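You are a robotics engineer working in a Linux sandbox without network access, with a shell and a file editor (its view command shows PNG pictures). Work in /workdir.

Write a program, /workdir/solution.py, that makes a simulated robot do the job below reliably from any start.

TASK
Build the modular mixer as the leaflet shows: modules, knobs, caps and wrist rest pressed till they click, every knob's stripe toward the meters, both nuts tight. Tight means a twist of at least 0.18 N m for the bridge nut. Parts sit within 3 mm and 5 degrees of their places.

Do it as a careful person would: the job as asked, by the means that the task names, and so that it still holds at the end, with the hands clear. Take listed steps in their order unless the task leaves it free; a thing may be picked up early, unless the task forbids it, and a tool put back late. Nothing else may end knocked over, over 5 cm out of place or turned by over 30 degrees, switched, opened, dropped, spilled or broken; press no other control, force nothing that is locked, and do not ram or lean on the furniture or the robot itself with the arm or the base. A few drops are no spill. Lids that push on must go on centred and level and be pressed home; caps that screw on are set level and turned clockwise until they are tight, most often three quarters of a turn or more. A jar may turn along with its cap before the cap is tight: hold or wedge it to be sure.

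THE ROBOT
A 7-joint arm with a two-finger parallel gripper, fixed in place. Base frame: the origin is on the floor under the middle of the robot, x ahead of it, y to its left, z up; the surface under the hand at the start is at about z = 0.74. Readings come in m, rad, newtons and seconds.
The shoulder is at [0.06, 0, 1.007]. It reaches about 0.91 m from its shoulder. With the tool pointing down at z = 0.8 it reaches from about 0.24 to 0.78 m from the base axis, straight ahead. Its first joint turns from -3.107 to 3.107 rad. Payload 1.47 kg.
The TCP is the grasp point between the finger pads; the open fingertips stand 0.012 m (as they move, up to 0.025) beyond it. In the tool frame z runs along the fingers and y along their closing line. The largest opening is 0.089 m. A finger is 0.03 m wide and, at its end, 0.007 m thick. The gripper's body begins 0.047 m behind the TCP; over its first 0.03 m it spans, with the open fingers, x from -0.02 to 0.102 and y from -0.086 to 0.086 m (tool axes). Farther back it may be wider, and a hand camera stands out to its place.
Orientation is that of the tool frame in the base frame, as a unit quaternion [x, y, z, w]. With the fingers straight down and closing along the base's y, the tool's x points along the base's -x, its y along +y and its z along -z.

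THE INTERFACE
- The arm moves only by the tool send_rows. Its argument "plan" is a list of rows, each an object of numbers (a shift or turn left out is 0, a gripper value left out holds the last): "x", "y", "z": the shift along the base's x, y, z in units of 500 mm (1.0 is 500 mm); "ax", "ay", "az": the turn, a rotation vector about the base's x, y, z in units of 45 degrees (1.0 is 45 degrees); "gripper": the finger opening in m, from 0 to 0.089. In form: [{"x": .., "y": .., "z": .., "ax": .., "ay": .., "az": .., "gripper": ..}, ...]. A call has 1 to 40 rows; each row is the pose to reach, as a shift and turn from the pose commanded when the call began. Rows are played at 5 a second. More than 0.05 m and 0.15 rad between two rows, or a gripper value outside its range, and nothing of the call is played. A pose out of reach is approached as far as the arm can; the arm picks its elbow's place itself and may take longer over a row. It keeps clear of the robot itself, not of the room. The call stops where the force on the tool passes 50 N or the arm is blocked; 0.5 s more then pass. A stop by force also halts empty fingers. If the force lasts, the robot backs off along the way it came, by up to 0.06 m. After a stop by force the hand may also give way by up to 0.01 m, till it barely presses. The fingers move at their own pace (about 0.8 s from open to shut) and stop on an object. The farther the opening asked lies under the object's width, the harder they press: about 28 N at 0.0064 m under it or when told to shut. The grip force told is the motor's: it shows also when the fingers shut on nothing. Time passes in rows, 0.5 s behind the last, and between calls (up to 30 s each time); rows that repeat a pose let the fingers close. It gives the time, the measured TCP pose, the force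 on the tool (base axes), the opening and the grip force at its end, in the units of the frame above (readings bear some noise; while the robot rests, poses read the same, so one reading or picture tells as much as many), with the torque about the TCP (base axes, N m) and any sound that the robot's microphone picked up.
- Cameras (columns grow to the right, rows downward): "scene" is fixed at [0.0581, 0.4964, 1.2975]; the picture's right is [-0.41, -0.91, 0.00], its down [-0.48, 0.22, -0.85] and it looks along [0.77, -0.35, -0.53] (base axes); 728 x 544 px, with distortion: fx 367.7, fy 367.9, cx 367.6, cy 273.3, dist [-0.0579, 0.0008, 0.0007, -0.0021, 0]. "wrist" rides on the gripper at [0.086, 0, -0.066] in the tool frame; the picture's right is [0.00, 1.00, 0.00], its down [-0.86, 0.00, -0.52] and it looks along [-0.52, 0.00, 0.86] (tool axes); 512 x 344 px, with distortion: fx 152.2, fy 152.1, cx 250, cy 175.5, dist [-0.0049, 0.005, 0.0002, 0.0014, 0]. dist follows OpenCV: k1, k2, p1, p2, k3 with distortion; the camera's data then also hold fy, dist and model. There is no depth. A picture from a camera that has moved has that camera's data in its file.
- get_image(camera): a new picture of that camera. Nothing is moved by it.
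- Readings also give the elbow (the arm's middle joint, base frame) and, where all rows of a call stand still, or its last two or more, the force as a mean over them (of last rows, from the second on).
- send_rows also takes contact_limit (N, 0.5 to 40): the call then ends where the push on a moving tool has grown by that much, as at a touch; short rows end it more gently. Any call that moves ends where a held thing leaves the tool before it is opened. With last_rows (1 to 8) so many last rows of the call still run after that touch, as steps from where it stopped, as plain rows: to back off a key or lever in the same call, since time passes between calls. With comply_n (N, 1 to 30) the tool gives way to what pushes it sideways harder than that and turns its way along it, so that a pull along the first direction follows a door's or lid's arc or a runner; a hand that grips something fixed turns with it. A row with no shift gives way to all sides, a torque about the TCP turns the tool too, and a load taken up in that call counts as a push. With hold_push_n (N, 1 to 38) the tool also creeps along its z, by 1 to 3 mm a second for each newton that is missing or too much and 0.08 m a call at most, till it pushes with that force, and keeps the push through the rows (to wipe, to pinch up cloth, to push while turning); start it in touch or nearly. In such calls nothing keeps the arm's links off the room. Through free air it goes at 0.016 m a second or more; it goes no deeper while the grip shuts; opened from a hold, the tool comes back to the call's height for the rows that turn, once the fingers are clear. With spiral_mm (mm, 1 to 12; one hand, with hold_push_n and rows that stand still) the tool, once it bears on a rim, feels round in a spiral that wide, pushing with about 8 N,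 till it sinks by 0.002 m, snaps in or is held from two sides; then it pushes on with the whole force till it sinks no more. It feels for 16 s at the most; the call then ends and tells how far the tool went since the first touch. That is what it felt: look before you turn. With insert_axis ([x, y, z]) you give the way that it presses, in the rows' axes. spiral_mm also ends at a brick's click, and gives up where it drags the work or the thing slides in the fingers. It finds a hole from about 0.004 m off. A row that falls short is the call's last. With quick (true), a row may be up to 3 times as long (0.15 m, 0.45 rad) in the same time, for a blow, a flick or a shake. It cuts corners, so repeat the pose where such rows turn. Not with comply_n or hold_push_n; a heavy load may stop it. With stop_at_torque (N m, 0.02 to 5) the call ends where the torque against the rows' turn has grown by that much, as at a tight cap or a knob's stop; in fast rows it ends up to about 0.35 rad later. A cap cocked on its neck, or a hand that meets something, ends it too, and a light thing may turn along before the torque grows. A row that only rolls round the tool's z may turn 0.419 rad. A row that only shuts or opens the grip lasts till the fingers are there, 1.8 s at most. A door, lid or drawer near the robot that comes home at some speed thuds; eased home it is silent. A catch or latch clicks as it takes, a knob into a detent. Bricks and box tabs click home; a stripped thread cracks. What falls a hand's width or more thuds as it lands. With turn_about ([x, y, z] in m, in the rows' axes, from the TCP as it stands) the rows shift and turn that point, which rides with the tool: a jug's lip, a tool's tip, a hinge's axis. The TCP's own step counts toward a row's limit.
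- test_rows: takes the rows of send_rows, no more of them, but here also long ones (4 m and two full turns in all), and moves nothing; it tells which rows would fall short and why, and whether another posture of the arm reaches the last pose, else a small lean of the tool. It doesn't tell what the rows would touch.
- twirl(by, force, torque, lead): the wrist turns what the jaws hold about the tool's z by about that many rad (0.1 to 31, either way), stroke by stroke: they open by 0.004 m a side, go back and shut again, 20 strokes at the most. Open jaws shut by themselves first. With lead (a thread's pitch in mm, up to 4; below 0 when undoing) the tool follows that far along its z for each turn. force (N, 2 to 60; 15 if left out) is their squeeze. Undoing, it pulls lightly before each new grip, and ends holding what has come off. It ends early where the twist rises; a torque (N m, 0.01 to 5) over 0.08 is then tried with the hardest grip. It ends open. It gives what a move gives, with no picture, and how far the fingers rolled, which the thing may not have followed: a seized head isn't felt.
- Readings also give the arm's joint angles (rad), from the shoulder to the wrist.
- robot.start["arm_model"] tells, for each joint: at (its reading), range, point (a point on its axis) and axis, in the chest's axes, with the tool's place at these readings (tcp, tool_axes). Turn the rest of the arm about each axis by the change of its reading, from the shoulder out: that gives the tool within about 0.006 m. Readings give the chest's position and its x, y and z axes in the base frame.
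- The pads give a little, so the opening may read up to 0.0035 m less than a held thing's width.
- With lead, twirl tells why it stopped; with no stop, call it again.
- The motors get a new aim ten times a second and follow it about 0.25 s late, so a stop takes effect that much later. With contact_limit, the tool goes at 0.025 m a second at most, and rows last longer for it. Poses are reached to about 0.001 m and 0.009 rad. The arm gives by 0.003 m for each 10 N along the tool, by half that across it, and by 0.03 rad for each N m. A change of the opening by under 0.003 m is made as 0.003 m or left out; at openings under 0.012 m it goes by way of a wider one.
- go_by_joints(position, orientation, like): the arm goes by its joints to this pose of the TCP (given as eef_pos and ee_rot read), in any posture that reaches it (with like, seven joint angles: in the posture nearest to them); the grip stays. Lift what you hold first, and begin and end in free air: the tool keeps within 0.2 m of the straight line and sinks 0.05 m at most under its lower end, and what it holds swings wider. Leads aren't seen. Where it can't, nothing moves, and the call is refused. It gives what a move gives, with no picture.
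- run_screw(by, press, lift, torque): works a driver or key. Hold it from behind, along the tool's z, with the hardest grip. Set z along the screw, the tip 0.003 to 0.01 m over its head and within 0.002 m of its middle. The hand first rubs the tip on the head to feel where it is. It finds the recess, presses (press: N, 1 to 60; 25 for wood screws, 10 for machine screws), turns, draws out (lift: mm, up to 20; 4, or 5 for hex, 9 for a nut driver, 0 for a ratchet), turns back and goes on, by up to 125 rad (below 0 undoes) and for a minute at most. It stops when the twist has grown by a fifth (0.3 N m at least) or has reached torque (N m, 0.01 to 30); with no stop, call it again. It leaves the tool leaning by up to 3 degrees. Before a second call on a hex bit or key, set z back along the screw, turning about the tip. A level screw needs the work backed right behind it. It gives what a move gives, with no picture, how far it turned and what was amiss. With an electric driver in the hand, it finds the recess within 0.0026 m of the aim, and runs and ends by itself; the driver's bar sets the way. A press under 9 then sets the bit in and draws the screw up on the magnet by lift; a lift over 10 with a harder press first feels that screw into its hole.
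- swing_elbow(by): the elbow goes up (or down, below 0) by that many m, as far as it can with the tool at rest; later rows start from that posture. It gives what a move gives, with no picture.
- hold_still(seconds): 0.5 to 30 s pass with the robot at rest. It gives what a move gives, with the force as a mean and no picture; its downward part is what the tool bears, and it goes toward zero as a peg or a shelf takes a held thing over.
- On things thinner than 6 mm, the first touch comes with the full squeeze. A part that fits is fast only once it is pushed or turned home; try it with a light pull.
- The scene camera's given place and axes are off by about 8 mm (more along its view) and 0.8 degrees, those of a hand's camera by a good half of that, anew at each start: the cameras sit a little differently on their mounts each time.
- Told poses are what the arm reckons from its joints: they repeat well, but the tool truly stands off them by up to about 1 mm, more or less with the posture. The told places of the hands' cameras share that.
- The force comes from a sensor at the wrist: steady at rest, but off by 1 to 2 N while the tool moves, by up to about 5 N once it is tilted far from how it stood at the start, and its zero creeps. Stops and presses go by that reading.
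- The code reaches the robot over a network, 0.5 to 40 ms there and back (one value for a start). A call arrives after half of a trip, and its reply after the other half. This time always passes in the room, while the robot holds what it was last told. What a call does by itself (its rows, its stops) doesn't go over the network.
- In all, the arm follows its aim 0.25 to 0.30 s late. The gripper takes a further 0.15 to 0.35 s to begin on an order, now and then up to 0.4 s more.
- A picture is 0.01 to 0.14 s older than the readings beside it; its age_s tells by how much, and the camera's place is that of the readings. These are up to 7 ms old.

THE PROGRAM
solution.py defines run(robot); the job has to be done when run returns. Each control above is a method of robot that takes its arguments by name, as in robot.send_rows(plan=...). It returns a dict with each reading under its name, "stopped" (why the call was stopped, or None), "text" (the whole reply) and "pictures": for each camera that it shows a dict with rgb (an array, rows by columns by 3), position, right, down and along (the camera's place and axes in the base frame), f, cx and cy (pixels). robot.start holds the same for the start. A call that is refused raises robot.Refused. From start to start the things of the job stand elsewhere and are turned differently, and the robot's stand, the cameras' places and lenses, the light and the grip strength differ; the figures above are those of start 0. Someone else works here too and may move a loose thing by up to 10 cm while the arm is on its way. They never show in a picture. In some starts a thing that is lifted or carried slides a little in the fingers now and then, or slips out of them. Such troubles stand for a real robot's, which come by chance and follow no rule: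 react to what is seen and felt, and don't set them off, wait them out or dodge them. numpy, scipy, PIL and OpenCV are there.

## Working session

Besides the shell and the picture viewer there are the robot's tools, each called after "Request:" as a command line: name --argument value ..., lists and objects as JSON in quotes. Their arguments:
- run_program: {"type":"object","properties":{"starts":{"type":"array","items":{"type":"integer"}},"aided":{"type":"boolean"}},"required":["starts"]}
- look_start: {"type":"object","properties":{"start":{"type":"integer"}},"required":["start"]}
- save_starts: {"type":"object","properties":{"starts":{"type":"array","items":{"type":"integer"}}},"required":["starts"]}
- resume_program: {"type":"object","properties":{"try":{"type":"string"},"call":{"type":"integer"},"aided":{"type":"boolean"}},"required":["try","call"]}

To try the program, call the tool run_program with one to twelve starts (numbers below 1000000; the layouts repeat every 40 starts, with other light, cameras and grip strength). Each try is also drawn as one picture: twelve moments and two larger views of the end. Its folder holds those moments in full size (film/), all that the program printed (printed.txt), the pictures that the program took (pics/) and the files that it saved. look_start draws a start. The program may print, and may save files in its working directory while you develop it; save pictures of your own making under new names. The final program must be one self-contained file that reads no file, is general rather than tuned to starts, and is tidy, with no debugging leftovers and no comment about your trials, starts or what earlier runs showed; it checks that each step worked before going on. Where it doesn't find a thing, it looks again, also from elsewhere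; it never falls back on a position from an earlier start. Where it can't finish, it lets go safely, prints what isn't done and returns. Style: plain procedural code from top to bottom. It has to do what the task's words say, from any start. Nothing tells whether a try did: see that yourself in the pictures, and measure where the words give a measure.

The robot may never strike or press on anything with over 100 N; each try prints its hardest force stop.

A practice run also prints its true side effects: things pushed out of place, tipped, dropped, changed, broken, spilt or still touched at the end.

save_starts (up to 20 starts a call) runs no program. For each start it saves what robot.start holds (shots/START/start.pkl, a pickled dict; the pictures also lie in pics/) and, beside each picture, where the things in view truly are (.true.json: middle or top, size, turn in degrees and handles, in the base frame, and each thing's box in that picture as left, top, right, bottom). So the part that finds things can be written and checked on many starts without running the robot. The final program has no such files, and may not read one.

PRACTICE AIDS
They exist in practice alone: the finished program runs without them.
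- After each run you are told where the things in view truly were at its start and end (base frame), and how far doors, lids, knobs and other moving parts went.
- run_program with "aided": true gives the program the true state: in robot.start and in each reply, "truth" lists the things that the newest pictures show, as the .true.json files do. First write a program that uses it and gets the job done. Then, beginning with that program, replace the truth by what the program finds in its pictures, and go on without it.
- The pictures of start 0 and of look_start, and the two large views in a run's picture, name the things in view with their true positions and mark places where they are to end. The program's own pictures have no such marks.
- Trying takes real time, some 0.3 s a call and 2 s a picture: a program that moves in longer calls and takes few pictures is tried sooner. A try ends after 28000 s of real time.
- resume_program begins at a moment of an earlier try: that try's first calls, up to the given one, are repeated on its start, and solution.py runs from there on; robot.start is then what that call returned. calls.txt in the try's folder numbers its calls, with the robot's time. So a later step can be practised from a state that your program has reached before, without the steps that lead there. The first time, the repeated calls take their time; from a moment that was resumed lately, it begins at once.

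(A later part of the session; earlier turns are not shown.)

```bash
cd /workdir; cat dev/core_models.py dev/core_fit.py
```

```text
from itertools import islice, product

import cv2
import numpy as np
from scipy import ndimage
from scipy.spatial.transform import Rotation

TABLE = 0.74
MM = 0.001
UP = np.array([0.0, 0.0, 1.0])
BAYS = {"mic": -66, "guitar": -22, "line": 22, "master": 66}

PLATES = {"mic": (0.1, 0.38, -0.37), "guitar": (1.35, 0.35, -0.15), "line": (0.17, -0.02, -0.2), "master": (0.22, -0.03, -0.87)}
DECK = 0.0447
PATIENCE = 14

state = {}
things = []


# ---------------------------------------------------------------- poses

def pose(position=(0, 0, 0), turn=(0, 0, 0)):
    """A 4 x 4 pose from a position and a rotation vector or matrix."""
    out = np.eye(4)
    turn = np.asarray(turn, float)
    out[:3, :3] = turn if turn.ndim == 2 else cv2.Rodrigues(turn)[0]
    out[:3, 3] = position
    return out


def inverse(a):
    return pose(-a[:3, :3].T @ a[:3, 3], a[:3, :3].T)


def apply(a, points):
    return points @ a[:3, :3].T + a[:3, 3]


def shifted(a, by):
    return pose(a[:3, 3] + by, a[:3, :3])


def turn_between(a, b):
    return Rotation.from_matrix(b[:3, :3] @ a[:3, :3].T).as_rotvec()


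def heading(v):
    return np.arctan2(v[1], v[0])


def wrap(angle):
    return (angle + np.pi) % (2 * np.pi) - np.pi


def flat(x, y, yaw, z=TABLE):
    return pose((x, y, z), (0, 0, yaw))


def local(x, y, z):
    return pose(np.array([x, y, z]) * MM)


# ---------------------------------------------------------------- the parts, in mm

def line(a, b, gap, n1=(0, 0, 0), n2=(0, 0, 0), rounding=0.0):
    """Edge samples: point, direction, the normals of the two faces that meet there, and the edge's radius."""
    a, b = np.array(a, float), np.array(b, float)
    length = np.linalg.norm(b - a)
    n = max(1, int(round(length / gap)))
    return [np.r_[(a + (b - a) * (i + 0.5) / n) * MM, (b - a) / length, n1, n2, rounding * MM] for i in range(n)]


def outline(x0, x1, y0, y1, z, gap):
    c = [(x0, y0, z), (x1, y0, z), (x1, y1, z), (x0, y1, z)]
    return sum((line(c[i - 1], c[i], gap) for i in range(4)), [])


def box_edges(box, gap, rounding=0.0):
    out, eye = [], np.eye(3)
    inner = np.array(box) + rounding * np.array([1, -1, 1, -1, 1, -1])
    for i, j, k in ((0, 1, 2), (1, 2, 0), (2, 0, 1)):
        for sj, sk in ((0, 0), (0, 1), (1, 0), (1, 1)):
            a = eye[j] * inner[2 * j + sj] + eye[k] * inner[2 * k + sk]
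            if box[2 * i + 1] - box[2 * i] > 4:
                out += line(a + eye[i] * (inner[2 * i] + 1), a + eye[i] * (inner[2 * i + 1] - 1),
                            gap, eye[j] * (2 * sj - 1), eye[k] * (2 * sk - 1), rounding)
    return out


def circle(count):
    return [np.array([np.cos(a), np.sin(a), 0]) for a in np.arange(count) * 2 * np.pi / count]


def ring(x, y, z, radius, count, face=0):
    return [np.r_[(np.array([x, y, z]) + radius * r) * MM, np.cross(UP, r), face * UP, abs(face) * r, 0]
            for r in circle(count)]


def mark(points, beside, normal):
    """Samples of a mark: a point on it, a step across it to either side, its face's normal."""
    return [np.r_[np.array(p) * MM, np.array(beside) * MM, normal] for p in points]


def hole(x, y, z, face, beside):
    return sum((mark([(x, y, z)], beside * r, face * UP) for r in circle(12)[:6]), [])


def skin(boxes, gap):
    """Points all over the faces of some boxes."""
    points = []
    for box in np.array(boxes).reshape(-1, 3, 2):
        grid = np.stack(np.meshgrid(*[np.linspace(a, b, int((b - a) / gap) + 2) for a, b in box], indexing="ij"), -1)
        points.append(grid[np.pad(np.zeros(np.array(grid.shape[:3]) - 2, bool), 1, constant_values=True)])
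    return np.vstack(points)


def model(boxes, edges, cones=(), hides=None, marks=(), pinches=()):
    """boxes: the solid; cones: (x, y, z0, r0, z1, r1) whose flanks show as edges;
    pinches: (centre, closing axis, width, how far the fingertips may pass the centre, from most to least; drawback)."""
    boxes = np.array(boxes, float) * MM
    low, high = boxes[:, 0::2].min(0), boxes[:, 1::2].max(0)
    corners = np.array([[b[i], b[2 + j], b[4 + k]] for b in boxes for i in (0, 1) for j in (0, 1) for k in (0, 1)])
    return {"boxes": boxes, "hides": boxes if hides is None else np.array(hides, float) * MM, "corners": corners,
            "skin": skin(boxes, 0.006), "edges": np.array(edges), "cones": np.array(cones, float).reshape(-1, 6) * MM,
            "marks": np.array(marks).reshape(-1, 9), "middle": (low + high) / 2, "half": (high - low) / 2,
            "pinches": [(np.array(c) * MM, np.array(a, float), w * MM, np.array(d) * MM, k)
                        for c, a, w, d, k in pinches]}


def frame_model():
    walls = [(-116.5, -89.5, -123, 123, 0, 41), (89.5, 116.5, -123, 123, 0, 41),
             (-116.5, -105, -123, 123, 0, 45), (105, 116.5, -123, 123, 0, 45),
             (-105, 105, -122, -83, 0, 41), (-105, 105, 79, 122, 0, 41),
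             (-105, 105, -122, -97.5, 0, 45), (-105, 105, 93.5, 122, 0, 45), (-105, 105, -122, 122, 0, 6)]
    walls += [(x - 1, x + 1, -83, 79, 0, 37) for x in (-44, 0, 44)]
    edges = []
    for s in (-1, 1):
        walls += [(s * 88 - 3, s * 88 + 3, 103, 109, 45, 85), (s * 70 - 2.5, s * 70 + 2.5, -109.5, -104.5, 45, 53)]
        edges += line((s * 116.5, -117, 44.1), (s * 116.5, 117, 44.1), 7, UP, (s, 0, 0))
        edges += line((s * 116.5, -117, 0.7), (s * 116.5, 117, 0.7), 10, -UP, (s, 0, 0))
        edges += line((-102, s * 121.6, 0), (102, s * 121.6, 0), 10, -UP, (0, s, 0))
        edges += line((s * 105, -120, 45), (s * 105, -99, 45), 4) + line((s * 105, 95, 45), (s * 105, 120, 45), 4)
        edges += line((-102, s * 121.6, 45), (102, s * 121.6, 45), 6, UP, (0, s, 0))
        edges += line((s * 89.5, -78, 41), (s * 89.5, 75, 41), 7)
        edges += line((-85, s * 81 - 2, 41), (85, s * 81 - 2, 41), 7)
    for x in BAYS.values():
        edges += outline(x - 12, x + 12, 60.5, 65.7, 19, 6)
    return model(walls, edges, [(s * 88, 106.7, 50, 2.7, 82, 2.7) for s in (-1, 1)])


def module_model():
    plate, tab = (-21.4, 21.4, -94.6, 94.6, 34.2, 37), (-11.8, 11.8, -6, 0, 37, 56.5)
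    stem = (-1.5, 1.5, -62, -54, 37, 47)
    cans = [(-19.9, 19.9, -79.3, 50, 0.2, 34), (-19.9, 19.9, 50, 79.3, 12.6, 34)]
    edges = box_edges(plate, 4) + box_edges(tab, 3) + box_edges(stem, 3) + box_edges(cans[0], 6) + box_edges(cans[1], 5)
    edges += outline(-1.8, 1.8, -80, -25, 37, 6) + ring(0, 62, 38, 5.3, 10) + ring(0, 28, 38, 5.3, 10)
    return model([plate, tab, stem, *cans] + [(-2.5, 2.5, y - 2.5, y + 2.5, 37, 49) for y in (28, 62)], edges,
                 [(0, y, 40, 2.5, 48, 2.5) for y in (28, 62)],
                 pinches=[((0, -3, 55), (0, 1, 0), 8, (15, 12, 9, 7, 5, 3), 0), ((0, -3, 50), (1, 0, 0), 24, (10, 7, 4), 0.4),
                          ((0, -30, 18.6), (0, 0, 1), 37, (4, 0, -4), 1)]
                 + [((0, y, 18.6), (0, 0, 1), 37, (4, 0, -4, -9), 1.5) for y in (-30, -62, 12, 40)]
                 + [((0, y, 30), (1, 0, 0), 43, (6, 3), 1.5) for y in (-60, -30, 45, 70)])


def bar_pinches(width, height, depths):
    return [((x, 0, height / 2), axis, size, depths, abs(x) / 40)
            for x in (0, -35, 35, -70, 70) for axis, size in (((0, 1, 0), width), ((0, 0, 1), height))]


def bridge_model():
    body = (-103.7, 103.7, -17.8, 17.8, 0, 30)
    edges, dials = box_edges(body, 5), []
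    for s in (-1, 1):
        edges += outline(s * 32.3 - 30.2, s * 32.3 + 30.2, -15.3, 10.8, 30, 5) + ring(s * 87.5, 3.5, 30, 3.7, 10)
        edges += ring(s * 87.5, 3.5, 0, 3.7, 10)
        dials += mark([(0, y, 30) for y in (-11, -5, 1, 7)], (s * 9, 0, 0), UP)
        dials += mark([(0, -17.8, z) for z in (7, 12, 18, 23)], (s * 9, 0, 0), (0, -1, 0))
    return model([body], edges, marks=dials, pinches=bar_pinches(36, 30, (3, 0, -3, -6)))


def rest_model():
    body = (-103, 103, -15, 15, 0, 16.5)
    return model([body], box_edges(body, 3.5, 3.5), hides=[(-102, 102, -14, 14, 1, 15.5)],
                 marks=hole(-70, 0, 0, -1, 6) + hole(70, 0, 0, -1, 6),
                 pinches=bar_pinches(30, 16.5, (4.5, 2, -1, -4)))


def round_boxes(radius, z0, z1):
    return [(-a * radius, a * radius, -b * radius, b * radius, z0, z1) for a, b in ((1, 0.35), (0.76, 0.76), (0.35, 1))]


def knob_model():
    return model(round_boxes(9.3, 0, 18), ring(0, 0, 17.8, 8.1, 24) + ring(0, 0, 0, 9.5, 20, -1),
                 [(0, 0, 1, 9.5, 16, 8.7)], round_boxes(7.8, 0, 18), hole(0, 0, 0, -1, 6.5),
                 [((0, 0, 9), r, 18.7, (5, 2, 0, -2, -4), 0) for r in circle(16)[:8]] + [((0, 0, 9), UP, 18, (5, 2, -1), 0.5)])


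def cap_model():
    body = (-8, 8, -12, 12, 0, 16)
    return model([body], box_edges(body, 2, 1.5) + outline(-6, 6, -1, 1, 16, 2), hides=[(-7.5, 7.5, -11.5, 11.5, 0, 16)],
                 marks=mark([(x, 0, 16) for x in (-5, -3, -1, 1, 3, 5)], (0, 4, 0), UP)
                 + mark([(0, y, 0) for y in (-2.5, -1.5, -0.5, 0.5, 1.5, 2.5)], (4.5, 0, 0), -UP),
                 pinches=[((0, 0, 8), axis, width, (4, 2, 0, -2, -4), 0) for axis, width in zip(np.eye(3), (16, 24, 16))])


def nut_model():
    edges = ring(0, 0, 16, 12.2, 28) + ring(0, 0, 16, 3, 12) + ring(0, 0, 5, 12.4, 28, -1) + ring(0, 0, 0, 3, 12)
    return model(round_boxes(12.8, 5, 16) + round_boxes(7, 0, 5), edges, [(0, 0, 6, 12.5, 15, 12.5)],
                 round_boxes(11.5, 5, 16) + round_boxes(6.5, 0, 5), hole(0, 0, 16, 1, 8),
                 [((0, 0, 10.5), r, 26, (5, 2, 0, -2), 0) for r in circle(16)[:8]] + [((0, 0, 8), UP, 16, (6, 3, 0), 0.5)])


MODELS = {"frame": frame_model(), "module": module_model(), "bridge": bridge_model(), "rest": rest_model(),
          "knob": knob_model(), "cap": cap_model(), "nut": nut_model()}
SIDES = [(0, 0, -1), (0, 0, 1), (0, 1, 0), (0, -1, 0), (1, 0, 0), (-1, 0, 0)]
RESTS_ON = {"module": [SIDES[0], (0.999, 0, -0.044), (-0.999, 0, -0.044)], "bridge": SIDES[:4], "rest": SIDES[:4],
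            "knob": SIDES[:3], "cap": SIDES[:3] + SIDES[4:5], "nut": SIDES[:3]}
SMALL = ("knob", "cap", "nut")
SEATS = ([("module", name, local(x, -3, 7.7)) for name, x in BAYS.items()]
         + [("knob", colour, local(x, y, 46.2)) for colour, y in (("red", 59), ("blue", 25)) for x in BAYS.values()]
         + [("cap", "white", local(x, -61, 45)) for x in BAYS.values()]
         + [("bridge", None, local(0, 102.3, 45)), ("rest", None, local(0, -107, 45))]
         + [("nut", "gold", local(x, 106.3, 75)) for x in (-87.5, 87.5)])

# For each kind: the height over its seat at which it is clear of it, the height under which it has found its way in,
# the pushes to try with it in the fingers, and those to try with the fingertips on top of it, till it clicks.
FITTING = {"module": (0.04, 0.026, (16, 25, 33), (30, 38)), "knob": (0.015, 0.005, (14, 20), (22, 30)),
           "cap": (0.014, 0.005, (12, 18), (20, 28)), "bridge": (0.044, 0.028, (), (10,)),
           "rest": (0.012, 0.005, (), (26, 33, 38)), "nut": (0.014, 0.0085, (), (4,))}


def known():
    return [t for t in things if t["pose"] is not None]


def missing(kind=None):
    return [t for t in things if t["pose"] is None and t["tries"] < PATIENCE and kind in (None, t["kind"])]


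def loose():
    return [t for t in known() if t["kind"] != "frame" and "seat" not in t and "grip" not in t]


def held():
    return next((t for t in things if "grip" in t), None)


def base():
    """The frame with the modules that are in it."""
    return things[:1] + [t for t in things if "seat" in t and t["kind"] == "module"]


def put(thing, place):
    """Note a thing's pose; what is mounted on the frame goes with it."""
    thing["pose"] = place
    for part in things if thing["kind"] == "frame" else ():
        if "seat" in part:
            part["pose"] = None if place is None else place @ part["seat"]


def middle(thing):
    return apply(thing["pose"], MODELS[thing["kind"]]["middle"])


def resting(kind, down, x, y, yaw, floor=TABLE):
    """The pose of a part with that side down and its middle over x, y; yaw is the heading of its longest level axis."""
    shape = MODELS[kind]
    up = -np.array(down) / np.linalg.norm(down)
    long = np.eye(3)[np.argmax(shape["half"] * (np.abs(up) < 0.5))]
    across = np.cross(up, long) / np.linalg.norm(np.cross(up, long))
    place = flat(0, 0, yaw) @ pose(turn=np.array([np.cross(across, up), across, up]))
    centre = apply(place, shape["middle"])
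    return shifted(place, (x - centre[0], y - centre[1], floor - apply(place, shape["corners"])[:, 2].min()))


def fingertip(width):
    """How far the fingertips stand beyond the TCP at this opening."""
    return float(np.interp(width, [0, 0.02, 0.04, 0.06, 0.075, 0.089], [24.5, 25, 24.1, 20.9, 17.2, 12.3])) * MM


def hand_boxes(width):
    """The fingers and the gripper's body as boxes in the tool frame."""
    tip, w = fingertip(width), width / 2
    boxes = [(-0.04, 0.04, -0.056, 0.056, -0.16, -0.047)]
    for a, b, z0, z1 in ((0, 0.007, -0.018, 0), (0, 0.012, -0.043, -0.018), (0, 0.022, -0.055, -0.043),
                         (0, 0.047, -0.09, -0.055)):
        boxes += [(-0.015, 0.015, w + a, w + b, tip + z0, tip + z1), (-0.015, 0.015, -w - b, -w - a, tip + z0, tip + z1)]
    return np.array(boxes)


# ---------------------------------------------------------------- pictures

CAMERA_MOUNT = pose((0.0865, 0, -0.066), np.array([[0, -0.8558, -0.5173], [1, 0, 0], [0, -0.5173, 0.8558]]))


def make_shot(picture, width=None):
    """A picture with its camera; a hand camera's picture comes with the finger opening."""
    u, _, v = np.linalg.svd(np.column_stack([picture["right"], picture["down"], picture["along"]]))
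    told = pose(picture["position"], u @ v)
    shot = {"rgb": np.float32(picture["rgb"]), "told": told, "width": width, "dist": np.array(picture["dist"], float),
            "k": np.array([[picture["f"], 0, picture["cx"]], [0, picture["fy"], picture["cy"]], [0, 0, 1]], float)}
    if width is not None:
        shot["tool"] = told @ inverse(CAMERA_MOUNT)
    return shot


def camera(shot):
    return shot["told"] @ state["mount"] if "tool" in shot else shot["told"]


def project(shot, points):
    """Pixels of points in the base frame; points out of the camera's sight land far off the picture."""
    p = apply(inverse(camera(shot)), points)
    z = np.maximum(p[..., 2], 1e-3)
    x, y = p[..., 0] / z, p[..., 1] / z
    r = np.minimum(x * x + y * y, 5.0 if "tool" in shot else 2.5)
    k1, k2, p1, p2, k3 = shot["dist"]
    s = 1 + r * (k1 + r * (k2 + r * k3))
    u = np.stack([x * s + 2 * p1 * x * y + p2 * (r + 2 * x * x), y * s + 2 * p2 * x * y + p1 * (r + 2 * y * y)], -1)
    return np.where(p[..., 2:] > 0.01, u * shot["k"][[0, 1], [0, 1]] + shot["k"][:2, 2], -1e4)


def in_picture(shot, pixels, margin=3):
    size = np.array(shot["rgb"].shape[1::-1])
    return np.all((pixels > margin) & (pixels < size - 1 - margin), -1)


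def sample(image, pixels):
    if not len(pixels):
        return np.zeros(pixels.shape[:-1] + image.shape[2:])
    grid = np.float32(np.clip(pixels, -1e4, 1e4)).reshape(len(pixels), -1, 2)
    out = cv2.remap(image, grid[..., 0], grid[..., 1], cv2.INTER_CUBIC, borderMode=cv2.BORDER_REPLICATE)
    return out.reshape(pixels.shape[:-1] + image.shape[2:])


def crossing(boxes, start, way, grow):
    """Where the lines start + t * way enter and leave each box."""
    way = np.where(np.abs(way) < 1e-9, 1e-9, way)
    t0 = (boxes[:, None, 0::2] - grow - start) / way
    t1 = (boxes[:, None, 1::2] + grow - start) / way
    return np.minimum(t0, t1).max(2), np.maximum(t0, t1).min(2)


def behind(boxes, place, eye, points, grow):
    """Which points the boxes hide from the eye."""
    back = inverse(place)
    start = apply(back, eye)
    way = apply(back, points) - start
    hidden = np.ones(len(points), bool)
    for some in (np.column_stack([boxes[:, 0::2].min(0), boxes[:, 1::2].max(0)]).reshape(1, 6), boxes):
        enter, leave = crossing(some, start, way[hidden], grow)
        hidden[hidden] = np.any((enter < leave) & (enter < 1) & (leave > 0), 0)
    return hidden


def place_in(thing, shot):
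    """Where a thing stood when the picture was taken."""
    return shot["tool"] @ thing["grip"] if "grip" in thing and "tool" in shot else thing["pose"]


def visible(shot, points, own=None, without=None):
    """Which points the picture shows, as far as the hand and the known parts go."""
    eye = camera(shot)[:3, 3]
    seen = in_picture(shot, project(shot, points))
    if "tool" in shot:
        seen &= ~behind(hand_boxes(shot["width"]), shot["tool"], eye, points, 0.0 if own and "grip" in own else 0.0015)
    if not seen.any():
        return seen
    centre = points.mean(0)
    spread, sight = np.linalg.norm(points - centre, axis=1).max(), (centre - eye) / np.linalg.norm(centre - eye)
    for thing in [t for t in known() if t is not own and t is not without] + ([own] if own else []):
        shape, place = MODELS[thing["kind"]], place_in(thing, shot)
        way = apply(place, shape["middle"]) - eye
        if way @ way - (way @ sight) ** 2 < (spread + np.linalg.norm(shape["half"])) ** 2:
            seen[seen] = ~behind(shape["hides"], place, eye, points[seen], -0.0007)
    return seen


# ---------------------------------------------------------------- fitting a part to its edges

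def edge_points(thing, shot):
    """The model's edge samples that this picture shows: points and directions in the base frame."""
    shape, place = MODELS[thing["kind"]], place_in(thing, shot)
    eye = apply(inverse(place), camera(shot)[:3, 3])
    e = shape["edges"]
    sight = eye - e[:, :3]
    rim = np.cross(e[:, 3:6], sight)
    rim *= (np.sign(np.sum(rim * (e[:, 6:9] + e[:, 9:12]), 1)) * e[:, 12] / (np.linalg.norm(rim, axis=1) + 1e-9))[:, None]
    e = np.hstack([e[:, :3] + rim, e[:, 3:6]])[np.sum(sight * e[:, 6:9], 1) * np.sum(sight * e[:, 9:12], 1) <= 0]
    for x, y, z0, r0, z1, r1 in shape["cones"]:
        away = np.hypot(eye[0] - x, eye[1] - y)
        lean = (r0 + (r1 - r0) * (eye[2] - z0) / (z1 - z0)) / max(away, 1e-6)
        if abs(lean) < 0.6:
            for a in heading(eye - (x, y, 0)) + np.arccos(lean) * np.array([-1, 1]):
                p, q = np.array([[x + r * np.cos(a), y + r * np.sin(a), z] for z, r in ((z0, r0), (z1, r1))])
                e = np.vstack([e, np.array(line(p / MM, q / MM, 3))[:, :6]])
    points, ways = apply(place, e[:, :3]), e[:, 3:] @ place[:3, :3].T
    seen = visible(shot, points, thing)
    return points[seen], ways[seen]


def edge_profiles(thing, shot, pixels_out):
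    """For each visible sample: edge strength across it, and its pixel shift for a shift of the point."""
    points, ways = map(np.vstack, zip(*[edge_points(t, shot) for t in (base() if thing["kind"] == "frame" else [thing])]))
    at = project(shot, points)
    slope = np.stack([project(shot, points + 1e-4 * axis) - at for axis in np.eye(3)], -1) / 1e-4
    along = np.einsum("nij,nj->ni", slope, ways)
    length = np.linalg.norm(along, axis=1)
    keep = length > 0.2 * np.linalg.norm(slope, axis=(1, 2))
    points, at, slope, along = points[keep], at[keep], slope[keep], along[keep] / length[keep, None]
    if not len(points):
        return points, np.zeros((0, 3)), np.zeros((0, 8 * pixels_out + 1))
    across = along[:, ::-1] * (-1, 1)
    offsets = np.arange(-4 * pixels_out - 3, 4 * pixels_out + 4) / 4
    spread = (-0.7, 0, 0.7) if MODELS[thing["kind"]]["half"].max() < 0.02 else (-2, -1, 0, 1, 2)
    values = np.mean([sample(shot["rgb"], (at + s * along)[:, None] + offsets[:, None] * across[:, None])
                      for s in spread], 0)
    level = ndimage.uniform_filter1d(values.mean(2), 33, axis=1, mode="nearest")[:, 3:-3] + 25
    strength = np.linalg.norm(values[:, 6:] - values[:, :-6], axis=2) / level
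    return points, np.einsum("ni,nij->nj", across, slope), strength


def edge_shifts(strength, radius):
    """Offset in pixels of the best edge near each sample, and how much it counts."""
    middle = strength.shape[1] // 2
    offsets = (np.arange(strength.shape[1]) - middle) / 4
    peak = np.zeros(strength.shape, bool)
    peak[:, 1:-1] = (strength[:, 1:-1] >= strength[:, :-2]) & (strength[:, 1:-1] > strength[:, 2:])
    worth = strength ** 2 / (strength ** 2 + 0.15 ** 2)
    merit = peak * np.sqrt(strength) * worth * np.exp(-0.5 * (offsets / radius) ** 2)
    best = np.clip(merit.argmax(1), 1, len(offsets) - 2)
    rows = np.arange(len(best))
    a, b, c = strength[rows, best - 1], strength[rows, best], strength[rows, best + 1]
    fine = np.clip(0.5 * (a - c) / np.minimum(a - 2 * b + c, -1e-9), -0.5, 0.5)
    return offsets[best] + fine / 4, worth[rows, best] * peak[rows, best]


def pose_slopes(points, gain, centre, axes):
    return np.hstack([gain @ axes, np.cross(points - centre, gain) @ axes])


def pivot(thing, shot):
    """The point and the axes that a thing's corrections refer to: the base's, or the tool's if it is held."""
    place = place_in(thing, shot)
    if "grip" in thing:
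        return apply(shot["tool"], np.array([0, 0, 0.018])), shot["tool"][:3, :3]
    return apply(place, MODELS[thing["kind"]]["middle"]), np.eye(3)


def correct(thing, shot, step):
    centre, axes = pivot(thing, shot)
    change = pose(centre + axes @ step[:3], axes @ step[3:]) @ pose(-centre)
    moved = change @ place_in(thing, shot)
    if "grip" in thing:
        thing["grip"] = inverse(shot["tool"]) @ moved
    put(thing, moved)


def search(thing, shots, spans):
    """Move a thing to where its edges match best; spans maps an axis (0 to 5) to how far to look."""
    size = MODELS[thing["kind"]]["half"].max()
    slopes, tables, out = [], [], 1
    for shot in shots:
        distance = np.linalg.norm(camera(shot)[:3, 3] - place_in(thing, shot)[:3, 3])
        reach = sum((v if i < 3 else v * size) ** 2 for i, v in spans.items()) ** 0.5
        out = max(out, int(min(40, 1.5 * reach * shot["k"][0, 0] / distance + 3)))
    for shot in shots:
        points, gain, strength = edge_profiles(thing, shot, out)
        slopes.append(pose_slopes(points, gain, *pivot(thing, shot))[:, list(spans)])
        tables.append(strength / (strength + 0.25))
    slopes, table = np.vstack(slopes), np.vstack(tables)
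    if len(table) < 8:
        return
    pick = np.linspace(0, len(table) - 1, min(len(table), 400)).astype(int)
    slopes, table = slopes[pick], ndimage.uniform_filter1d(table[pick], 3, axis=1)
    counts = [int(np.clip(v * np.percentile(np.abs(s), 85) / 0.9, 1, 14)) for v, s in zip(spans.values(), slopes.T)]
    grid = np.stack(np.meshgrid(*[np.linspace(-v, v, 2 * n + 1) for v, n in zip(spans.values(), counts)]), -1)
    grid = grid.reshape(-1, len(spans))
    scores = np.concatenate([
        table[np.arange(len(table)), np.clip(np.rint(4 * (part @ slopes.T + out)).astype(int), 0, 8 * out)].mean(1)
        for part in np.array_split(grid, len(grid) // 2000 + 1)])
    step = np.zeros(6)
    step[list(spans)] = grid[np.argmax(scores * (1 - 0.03 * np.sum((grid / list(spans.values())) ** 2, 1)))]
    correct(thing, shots[0], step)


def refine(thing, shots, freedom, mount=False):
    """Least squares on a thing's edges, for the camera's mount too if asked; returns the share of edges that match."""
    widths = np.maximum(np.r_[freedom, [0.004 * mount] * 3, [0.008 * mount] * 3], 1e-7)
    total = np.zeros(12)
    for radius in (1.5, 1.0, 0.7, 0.6):
        normal, pull, found, count = np.diag(widths ** -2.0), -total / widths ** 2, 0.0, 0
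        for shot in shots:
            points, gain, strength = edge_profiles(thing, shot, 3)
            offsets, worth = edge_shifts(strength, radius)
            slopes = np.hstack([pose_slopes(points, gain, *pivot(thing, shot)),
                                -pose_slopes(points, gain, camera(shot)[:3, 3], camera(shot)[:3, :3])])
            weight = worth / (1 + (offsets / radius) ** 2) ** 2 / 0.5 ** 2
            normal += slopes.T @ (slopes * weight[:, None])
            pull += slopes.T @ (weight * offsets)
            found += np.sum(worth * np.exp(-0.5 * (offsets / 0.7) ** 2))
            count += len(points)
        step = np.linalg.solve(normal, pull)
        total += step
        correct(thing, shots[0], step[:6])
        if mount:
            state["mount"] = state["mount"] @ pose(step[6:9], step[9:])
    return found / max(count, 0.25 * len(MODELS[thing["kind"]]["edges"]))


ON_TABLE = (0.005, 0.005, 0, 0, 0, 0.1)


def fit_lying(thing, shots, span, turn):
    """Fit a thing that rests on a level surface."""
    search(thing, shots, {0: span, 1: span, 5: turn} if turn else {0: span, 1: span})
    return refine(thing, shots, ON_TABLE)
```

```bash
cd /workdir; cat dev/core_cal.py dev/core_find.py dev/core_parts.py
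```

```text
def calibrate(frame, shots):
    """Find how the camera sits on the hand from pictures of the frame, taken with the hand turned all ways."""
    for span, depth in ((0.016, 0.026), (0.006, 0.008), (0.003, 0.003)):
        start, rows, shifts, turns = frame["pose"], [], [], []
        for shot in shots:
            search(frame, [shot], {0: span, 1: span, 2: depth, 5: 2 * span})
            rows.append(np.hstack([np.eye(3)[:, :2], -camera(shot)[:3, :3]]))
            shifts.append(frame["pose"][:3, 3] - start[:3, 3])
            turns.append(turn_between(start, frame["pose"]))
            frame["pose"] = start
        step = np.linalg.lstsq(np.vstack(rows), np.concatenate(shifts), rcond=None)[0]
        frame["pose"] = shifted(start, np.r_[step[:2], 0]) @ pose(turn=np.median(turns, 0))
        state["mount"] = state["mount"] @ pose(step[2:])
    refine(frame, shots, ON_TABLE, mount=True)
    return refine(frame, shots, ON_TABLE, mount=True)


# ---------------------------------------------------------------- views from above

CELL = 0.002
CORNER = np.array([-0.2, -1.0])
GRID = (650, 1000)


def cell_of(points):
    index = np.clip(np.rint((points[..., :2] - CORNER) / CELL).astype(int), 0, np.array(GRID) - 1)
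    return index[..., 0], index[..., 1]


def cells_at(height, window=np.s_[:, :]):
    x, y = np.meshgrid(*[CORNER[i] + CELL * np.arange(GRID[i])[window[i]] for i in (0, 1)], indexing="ij")
    return np.stack([x, y, np.full(x.shape, TABLE + height)], -1)


def blur(image, sigma):
    return cv2.GaussianBlur(np.float32(image), (0, 0), sigma)


def oddness(tint, shade=0.3):
    """How far a tint is from the table's own; over 1 means that something else is there."""
    level = tint.mean(-1)
    return np.sqrt(np.sum((tint - level[..., None]) ** 2, -1) / 0.085 ** 2 + (level / shade) ** 2)


def table_colour(shots):
    points = cells_at(0)[::8, ::8].reshape(-1, 3)
    points = points[np.abs(np.hypot(*points[:, :2].T) - 0.55) < 0.2]
    colours = np.vstack([sample(s["rgb"], project(s, points[visible(s, points)])) for s in shots])
    colours = np.log(np.maximum(colours, 0) + 8)[::len(colours) // 1500 + 1]
    return colours[np.argmax(np.sum(oddness(colours[:, None] - colours, 0.5) < 0.7, 1) * np.exp(colours.mean(1)))]


def tint_of(shot):
    """The picture as the logarithm of its colours over the table's colour in the same light."""
    if "tint" not in shot:
        colour = np.log(blur(shot["rgb"], 0.6) + 8)
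        small = cv2.resize(colour, None, fx=0.25, fy=0.25, interpolation=cv2.INTER_AREA)
        patches = ndimage.label(cv2.morphologyEx(small, cv2.MORPH_GRADIENT, np.ones((3, 3))).max(2) < 0.13)[0]
        field = state["table"]
        seeds = np.bincount(patches.ravel(), (oddness(small - field, 0.33) < 1).ravel())
        smooth = (patches > 0) & (seeds > 0.1 * np.bincount(patches.ravel()) + 2)[patches]
        for shade in (0.5, 0.4, 0.3, 0.3, 0.3, 0.3):
            bare = ((oddness(small - field, shade) < 1) & smooth)[..., None]
            sums = np.concatenate([small * bare, bare], 2)
            sums = blur(sums, 2.5) + 0.05 * blur(sums, 10) + 1e-4 * np.r_[state["table"], 1]
            field = sums[..., :3] / sums[..., 3:]
        shot["tint"] = np.float32(colour - cv2.resize(field, colour.shape[1::-1]))
    return shot["tint"]


def unexplained(shot, parts):
    """Which pixels show neither the hand nor one of these parts."""
    rows, columns = shot["rgb"].shape[:2]
    pixels = np.stack(np.meshgrid(np.arange(0.5, columns, 2), np.arange(0.5, rows, 2)), -1)
    rays = cv2.undistortPoints(pixels.reshape(-1, 1, 2), shot["k"], shot["dist"])[:, 0]
    eye, far = camera(shot)[:3, 3], apply(camera(shot), np.c_[rays, np.ones(len(rays))])
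    hidden = behind(hand_boxes(shot["width"]), shot["tool"], eye, far, 0.003)
    for thing in parts:
        hidden |= behind(MODELS[thing["kind"]]["boxes"], place_in(thing, shot), eye, far, 0.002)
    return cv2.resize(np.float32(~hidden).reshape(pixels.shape[:2]), (columns, rows))


def around(point, radius):
    low, high = cell_of(point[:2] - radius), cell_of(point[:2] + radius)
    return np.s_[low[0]:high[0] + 1, low[1]:high[1] + 1]


def top_view(shots, height):
    """The tint from straight above at this height, without the known parts; where it is seen; its least oddness.
    A view above the frame's deck keeps the frame and its modules in."""
    parts = [t for t in known() if height < 0.05 or all(t is not b for b in base())]
    total, least = np.zeros(GRID + (4,), np.float32), np.full(GRID, np.inf, np.float32)
    for shot in shots:
        eye = camera(shot)[:3, 3]
        window = around(eye, 1.9 * (eye[2] - TABLE))
        cells = cells_at(height, window)
        pixels = project(shot, cells)
        steep = (eye[2] - TABLE - height) / np.linalg.norm(cells - eye, axis=2)
        seen = in_picture(shot, pixels) & (sample(unexplained(shot, parts), pixels) > 0.9) & (steep > 0.45)
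        tint = sample(tint_of(shot), pixels)
        total[window] += np.dstack([tint, np.ones(seen.shape)]) * (seen * steep ** 12)[..., None]
        least[window] = np.minimum(least[window], np.where(seen, oddness(tint), np.inf))
    return total[..., :3] / np.maximum(total[..., 3:], 1e-12), total[..., 3] > 0, least


def disc(radius):
    return cv2.getStructuringElement(cv2.MORPH_ELLIPSE, (2 * int(round(radius / CELL)) + 1,) * 2)


def opened(mask, radius):
    return cv2.morphologyEx(np.uint8(mask), cv2.MORPH_OPEN, disc(radius)) > 0


def grown(mask, radius):
    return cv2.dilate(np.uint8(mask), disc(radius)) > 0


def map_table(shots):
    """The table's outline, and where tall things that aren't parts stand on it."""
    tint, seen, least = top_view(shots, 0)
    bare = opened(seen & (oddness(tint) < 1), 0.008)
    patches = ndimage.label(grown(bare, 0.03))[0]
    bare &= patches == np.bincount(patches[bare]).argmax()
    hull = cv2.convexHull(np.argwhere(bare)[:, ::-1].astype(np.int32))
    state["top"] = cv2.fillConvexPoly(np.zeros(GRID, np.uint8), hull, 1) > 0
    coloured = (oddness(tint, np.inf) > 2) & (tint.max(2) > -0.8) & (np.linalg.norm(cells_at(0)[..., :2], axis=2) > 0.6)
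    tall = opened(seen & (least > 1) & (state["top"] | coloured), 0.03)
    state["tall"] = np.float32(grown(tall, 0.012)) * 0.3
    white = np.all(np.abs(shades(blur(tint, 3)) - (0.35, 0, 0)) < (0.3, 0.15, 0.9), 2)
    paper = ndimage.label(opened(tall & white, 0.02))[0]
    if paper.any():
        leaflet = paper == np.bincount(paper[paper > 0]).argmax()
        rim = cv2.approxPolyDP(cv2.convexHull(np.argwhere(leaflet).astype(np.int32)), 2, True)[:, 0] * CELL + CORNER
        sides = np.roll(rim, -1, 0) - rim
        foot = np.argmin(np.linalg.norm(rim + sides / 2, axis=1) + (np.linalg.norm(sides, axis=1) < 0.2))
        back = sides[foot, ::-1] * (-1, 1) / np.linalg.norm(sides[foot])
        slope = np.maximum(1.9 * ((cells_at(0)[..., :2] - rim[foot]) @ back * np.sign(back @ rim[foot]) + 0.008), 0)
        state["tall"] = np.float32(np.where(grown(leaflet, 0.08), np.minimum(state["tall"], slope), state["tall"]))


def shades(tint):
    """A tint as redness, greenness and brightness."""
    return tint @ np.array([[1, -0.5, 1 / 3], [0, 1, 1 / 3], [-1, -0.5, 1 / 3]], np.float32)


# ---------------------------------------------------------------- finding the parts

def peaks(score, least, apart, count):
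    """The highest cells of a map, each as its index and its place."""
    score, found = score.copy(), []
    while len(found) < count and score.max() > least:
        index = np.unravel_index(score.argmax(), GRID)
        found.append((index, CORNER + CELL * np.array(index)))
        score[around(found[-1][1], apart)] = least
    return found


def nearest(shots, point, count):
    shots = [s for s in shots if in_picture(s, project(s, point), 12)
             and not behind(hand_boxes(s["width"]), s["tool"], camera(s)[:3, 3], point[None], 0.003)[0]]
    return sorted(shots, key=lambda s: np.linalg.norm(camera(s)[:3, 3] - point))[:count]


def outlines(shots, height, length, width, count):
    """The places and headings at which a level rectangle (in mm) at this height matches the edges best."""
    tint, seen, _ = top_view(shots, height * MM)
    window = ndimage.find_objects(np.uint8(seen & grown(state["top"], 0.04)))[0]
    tint, seen = tint[window], seen[window]
    gx, gy = (g * ~grown(~seen, 0.002)[..., None] for g in np.gradient(tint, axis=(0, 1)))
    c, s = (blur(g.sum(2), 0.9)[::2, ::2] for g in (gx * gx - gy * gy, 2 * gx * gy))
    odd = blur(np.minimum(oddness(tint), 1) * seen, 1)[::2, ::2]
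    u, v = np.mgrid[-45:46, -45:46] * 2 * CELL / MM
    angles, scores = np.radians(np.arange(0, 180, 2.5)), []
    for angle in angles:
        along, across = np.abs(u * np.cos(angle) + v * np.sin(angle)), np.abs(v * np.cos(angle) - u * np.sin(angle))
        slope = c * np.cos(2 * angle) + s * np.sin(2 * angle)
        ends, sides = (1 - 0.035 / (np.sqrt(np.maximum(k * slope, 0)) + 0.035) for k in (1, -1))
        layers = [(sides, 1.0, np.maximum(1 - np.abs(across - width / 2) / 4, 0) * (along < length / 2)),
                  (ends, 0.5, np.maximum(1 - np.abs(along - length / 2) / 5, 0) * (across < width / 2)),
                  (odd, 0.6, (along < length / 2) & (across < width / 2))]
        scores.append(sum(cv2.filter2D(np.float32(image), -1, np.float32(weight * band / band.sum()))
                          for image, weight, band in layers))
    score, angle = np.zeros(GRID), np.zeros(GRID)
    score[window][::2, ::2], angle[window][::2, ::2] = np.max(scores, 0), angles[np.argmax(scores, 0)]
    return [(*place, angle[index]) for index, place in peaks(score * ~grown(~state["top"], 0.016), 0.9, 0.014, count)]


def mark_score(thing, shots):
    """Above zero if the pictures show the part's dark marks where its pose puts them, below zero if they don't."""
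    marks, scores = MODELS[thing["kind"]]["marks"], [0.0]
    for shot in shots if len(marks) else ():
        place = place_in(thing, shot)
        points, beside = apply(place, marks[:, :3]), marks[:, 3:6] @ place[:3, :3].T
        sight = camera(shot)[:3, 3] - points
        facing = np.sum(sight * (marks[:, 6:] @ place[:3, :3].T), 1) / np.linalg.norm(sight, axis=1)
        seen = (facing > 0.25) & visible(shot, points, thing)
        on, left, right = (sample(tint_of(shot), project(shot, points + s * beside)).mean(1) for s in (0, 1, -1))
        scores += list(np.clip((np.minimum(left, right) - on) / 0.12 - 1, -1, 1)[seen])
    return np.sum(scores) / (len(scores) + 3)


def colour_at(thing, points, shots):
    """The usual tint at these points of a part, as redness, greenness and brightness."""
    tints = [np.zeros((0, 3))]
    for shot in shots:
        at = apply(place_in(thing, shot), points)
        tints.append(sample(tint_of(shot), project(shot, at))[visible(shot, at, thing)])
    tints = np.vstack(tints)
    return shades(np.median(tints, 0)) if len(tints) > 2 else None


def stripe(knob, shots):
    """The turn about a knob's axis that brings the model's stripe onto the one in the pictures; how plainly it shows."""
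    radial = np.roll(circle(120), -30, 0)
    total, count = np.zeros(120), np.zeros(120)
    for shot in shots:
        place = place_in(knob, shot)
        eye = apply(inverse(place), camera(shot)[:3, 3])
        for radius, height in ((3.5, 18), (5, 18), (6.5, 18), (8.8, 14), (9, 11), (9.2, 8), (9.3, 5)):
            points = (radial * radius + UP * height) * MM
            facing = np.sum((eye - points) * (UP if height == 18 else radial), 1) / np.linalg.norm(eye - points, axis=1)
            seen = (facing > 0.25) & visible(shot, apply(place, points), knob)
            light = np.log(np.maximum(sample(shot["rgb"], project(shot, apply(place, points))).min(1), 0) + 40)
            side = int(round(57 / radius))
            seen &= np.roll(seen, side) & np.roll(seen, -side)
            total += seen * (light - (np.roll(light, side) + np.roll(light, -side)) / 2)
            count += seen
    total = ndimage.gaussian_filter1d(total / np.sqrt(count + 1), 1.5, mode="wrap")
    best = int(total.argmax())
    near = np.arange(-4, 5)
    weight = np.maximum(total[(best + near) % 120] - 0.7 * total[best], 1e-9)
    return wrap((best + near @ weight / weight.sum()) * np.pi / 60), total[best] / np.sqrt(count[best] + 1)


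def upright(thing):
    return thing["pose"][2, 2] > 0.8


def fitted(kind, place, shots, span, turn):
    """A part of this kind fitted near this pose, with a merit that says how well the pictures bear it out."""
    trial = {"kind": kind, "pose": place, "merit": 0.0}
    shots = nearest(shots, middle(trial), 3)
    if shots:
        round_about_up = kind in ("knob", "nut") and abs(place[2, 2]) > 0.8
        trial["merit"] = fit_lying(trial, shots, span, 0 if round_about_up else turn) + 0.15 * mark_score(trial, shots)
        trial["merit"] += 0.15 * (kind == "module")
        if kind == "knob":
            angle, plain = stripe(trial, shots)
            trial["merit"] += 0.15 * np.clip(plain / 0.15 - 1, -1, 1) * (plain != 0)
            if upright(trial):
                trial["pose"] = trial["pose"] @ pose(turn=UP * angle)
    return trial


def merit(trial):
    return trial["merit"]


def best_face(kind, place, floor, shots, faces):
    """The best fit of a part near this pose, resting on any of these sides; a small part may be turned any way."""
    trials, (x, y, _) = [], apply(place, MODELS[kind]["middle"])
    for down in faces:
        yaws = np.arange(8 if not down[2] else 4 if kind == "cap" else 1) * np.pi / 4
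        for yaw in yaws if kind in SMALL else heading(place[:, 0]) + np.array([0, np.pi]):
            trials.append(fitted(kind, resting(kind, down, x, y, yaw, floor), shots, 0.005, 0.4 if kind in SMALL else 0.04))
            trials[-1]["merit"] += 0.06 * upright(trials[-1])
    return max(trials, key=merit)


def colour_masks(tint):
    redness, greenness, brightness = np.moveaxis(shades(tint), -1, 0)
    return {"red": (redness > 0.6) & (greenness < -0.18 * redness), "gold": (redness > 0.6) & (greenness > 0.03 * redness),
            "blue": redness < -0.2, "white": (np.abs(redness - 0.35) < 0.17) & (np.abs(greenness) < 0.08) & (brightness > -0.25)}


def spots(shots, height):
    """For each colour, where a spot of it the size of a knob shows at this height."""
    tint, seen, _ = top_view(shots, height)
    allowed, found = state["top"] & (state["tall"] < 0.025), {}
    inside, outside = np.float32(disc(0.008)), np.float32(disc(0.026) - np.pad(disc(0.018), 4))
    for colour, mask in colour_masks(tint).items():
        mask = np.float32(mask & seen)
        score = cv2.filter2D(mask, -1, inside / inside.sum()) - 1.5 * cv2.filter2D(mask, -1, outside / outside.sum())
        found[colour] = [place for _, place in peaks(blur(score, 1.5) * allowed, 0.15, 0.017, 8)]
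    return found


def heights(without=None):
    """How high things stand over each cell of the table, with a little to spare all round."""
    out = np.zeros(GRID, np.float32)
    for thing in known():
        if thing is not without and "grip" not in thing:
            shape, back = MODELS[thing["kind"]], inverse(thing["pose"])
            window = around(middle(thing), np.linalg.norm(shape["half"]) + 0.004)
            cells = cells_at(0.3, window)
            enter, leave = crossing(shape["boxes"], apply(back, cells.reshape(-1, 3)), -back[:3, 2], 0.0002)
            out[window] = np.maximum(out[window], np.where(enter < leave, 0.3 - enter, 0).max(0).reshape(cells.shape[:2]))
    return cv2.dilate(out, np.ones((3, 3)))


def rise(points, relief):
    """How far the points would have to rise to be above the relief."""
    return relief[cell_of(points)] + TABLE - points[:, 2]


def adopt(trials, least):
    """Take the best fits for the missing parts, where no other part is."""
    for trial in sorted(trials, key=merit, reverse=True):
        wanted = [t for t in missing(trial["kind"]) if trial.get("colour") in (None, t["colour"])]
        if wanted and trial["merit"] > least:
            if np.mean(rise(apply(trial["pose"], MODELS[trial["kind"]]["skin"]), heights()) > 0.004) < 0.2:
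                wanted[0]["pose"] = trial["pose"]


def colour_fits(trial, shots):
    """Whether a long part has the colour of its kind: the wrist rest is brown, the bridge dark at its ends."""
    shape = MODELS[trial["kind"]]
    ends = np.outer([-98, -94, -80, -75, 75, 80, 94, 98], (MM, 0, 0)) + shape["middle"] - underside(trial["pose"]) * shape["half"]
    colour = None if trial["kind"] == "module" else colour_at(trial, ends, nearest(shots, middle(trial), 3))
    if colour is None:
        return True
    return 0.38 < colour[0] < 1.2 and colour[1] < 0.1 if trial["kind"] == "rest" else colour[0] < 0.45 and colour[2] < -0.4


def find_long(shots):
    patterns = (("module", (37, 189, 43), slice(0, 1), 10), ("module", (41, 158, 36), slice(1, 3), 12),
                ("bridge", (31, 207, 35), slice(4), 4), ("rest", (15, 206, 29), slice(4), 4))
    for least in (0.7, 0.61, 0.55):
        trials = [max((fitted(kind, resting(kind, down, x, y, yaw + end), shots, 0.013, 0.04)
                       for down in RESTS_ON[kind][faces] for end in (0, np.pi)), key=merit)
                  for kind, outline_size, faces, count in patterns if missing(kind)
                  for x, y, yaw in outlines(shots, *outline_size, count)]
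        adopt([t for t in trials if t["merit"] > least and colour_fits(t, shots)], least)


def find_small(shots, floor, all_faces):
    wanted = {t["colour"]: t["kind"] for t in missing() if t["kind"] in SMALL}
    found, trials = spots(shots, floor + 0.013) if wanted else {}, []
    deck = heights()
    for colour, kind in wanted.items():
        for place in found[colour]:
            if (deck[cell_of(place)] > 0.03) == (floor > 0):
                faces = RESTS_ON[kind] if all_faces else SIDES[:1]
                trials.append(dict(best_face(kind, flat(*place, 0), TABLE + floor, shots, faces), colour=colour))
    adopt(trials, 0.55 if all_faces else 0.48)


def find(shots):
    """Look for all missing parts in these pictures."""
    find_long(shots)
    for floor, all_faces in ((0, False), (0, True), (DECK, True)):
        find_small(shots, floor, all_faces)


def strange_places(shots):
    """Where the table shows something that no known part explains, the largest first."""
    tint, seen, least = top_view(shots, 0.005)
    odd = opened(seen & (least > 1.2) & ~grown(~state["top"], 0.01) & (state["tall"] == 0) & (heights() == 0), 0.006)
    return [np.r_[place, TABLE] for _, place in peaks(blur(odd, 12), 0.03, 0.07, 6)]


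def gone(thing, shot):
    """Whether the picture shows bare table where a loose part should be."""
    shape = MODELS[thing["kind"]]
    steps = np.linspace(-0.8, 0.8, 13)[:, None] * np.eye(3)[shape["half"].argmax()] * shape["half"]
    points = apply(thing["pose"], shape["middle"] + steps * (0.4 if thing["kind"] in SMALL else 1))
    points[:, 2] += 0.5 * np.min(shape["half"])
    eye = camera(shot)[:3, 3]
    seen = visible(shot, points, None, thing) & (eye[2] - points[:, 2] > 0.6 * np.linalg.norm(eye - points, axis=1))
    bare = oddness(sample(tint_of(shot), project(shot, points))) < 0.55
    return np.sum(bare & seen) > (11 if thing["kind"] in SMALL else 1)


def module_name(module, shots, names):
    """Which of these names the colour of an upright module's plate stands for."""
    plate = np.array([(x, y, 37) for x in (-15, 15) for y in (-88, -20, 10, 20, 45, 55, 75, 85)]) * MM
    colour = colour_at(module, plate, shots)
    return None if colour is None else min(names, key=lambda name: np.linalg.norm((colour - PLATES[name]) * (1, 2, 1)))
```

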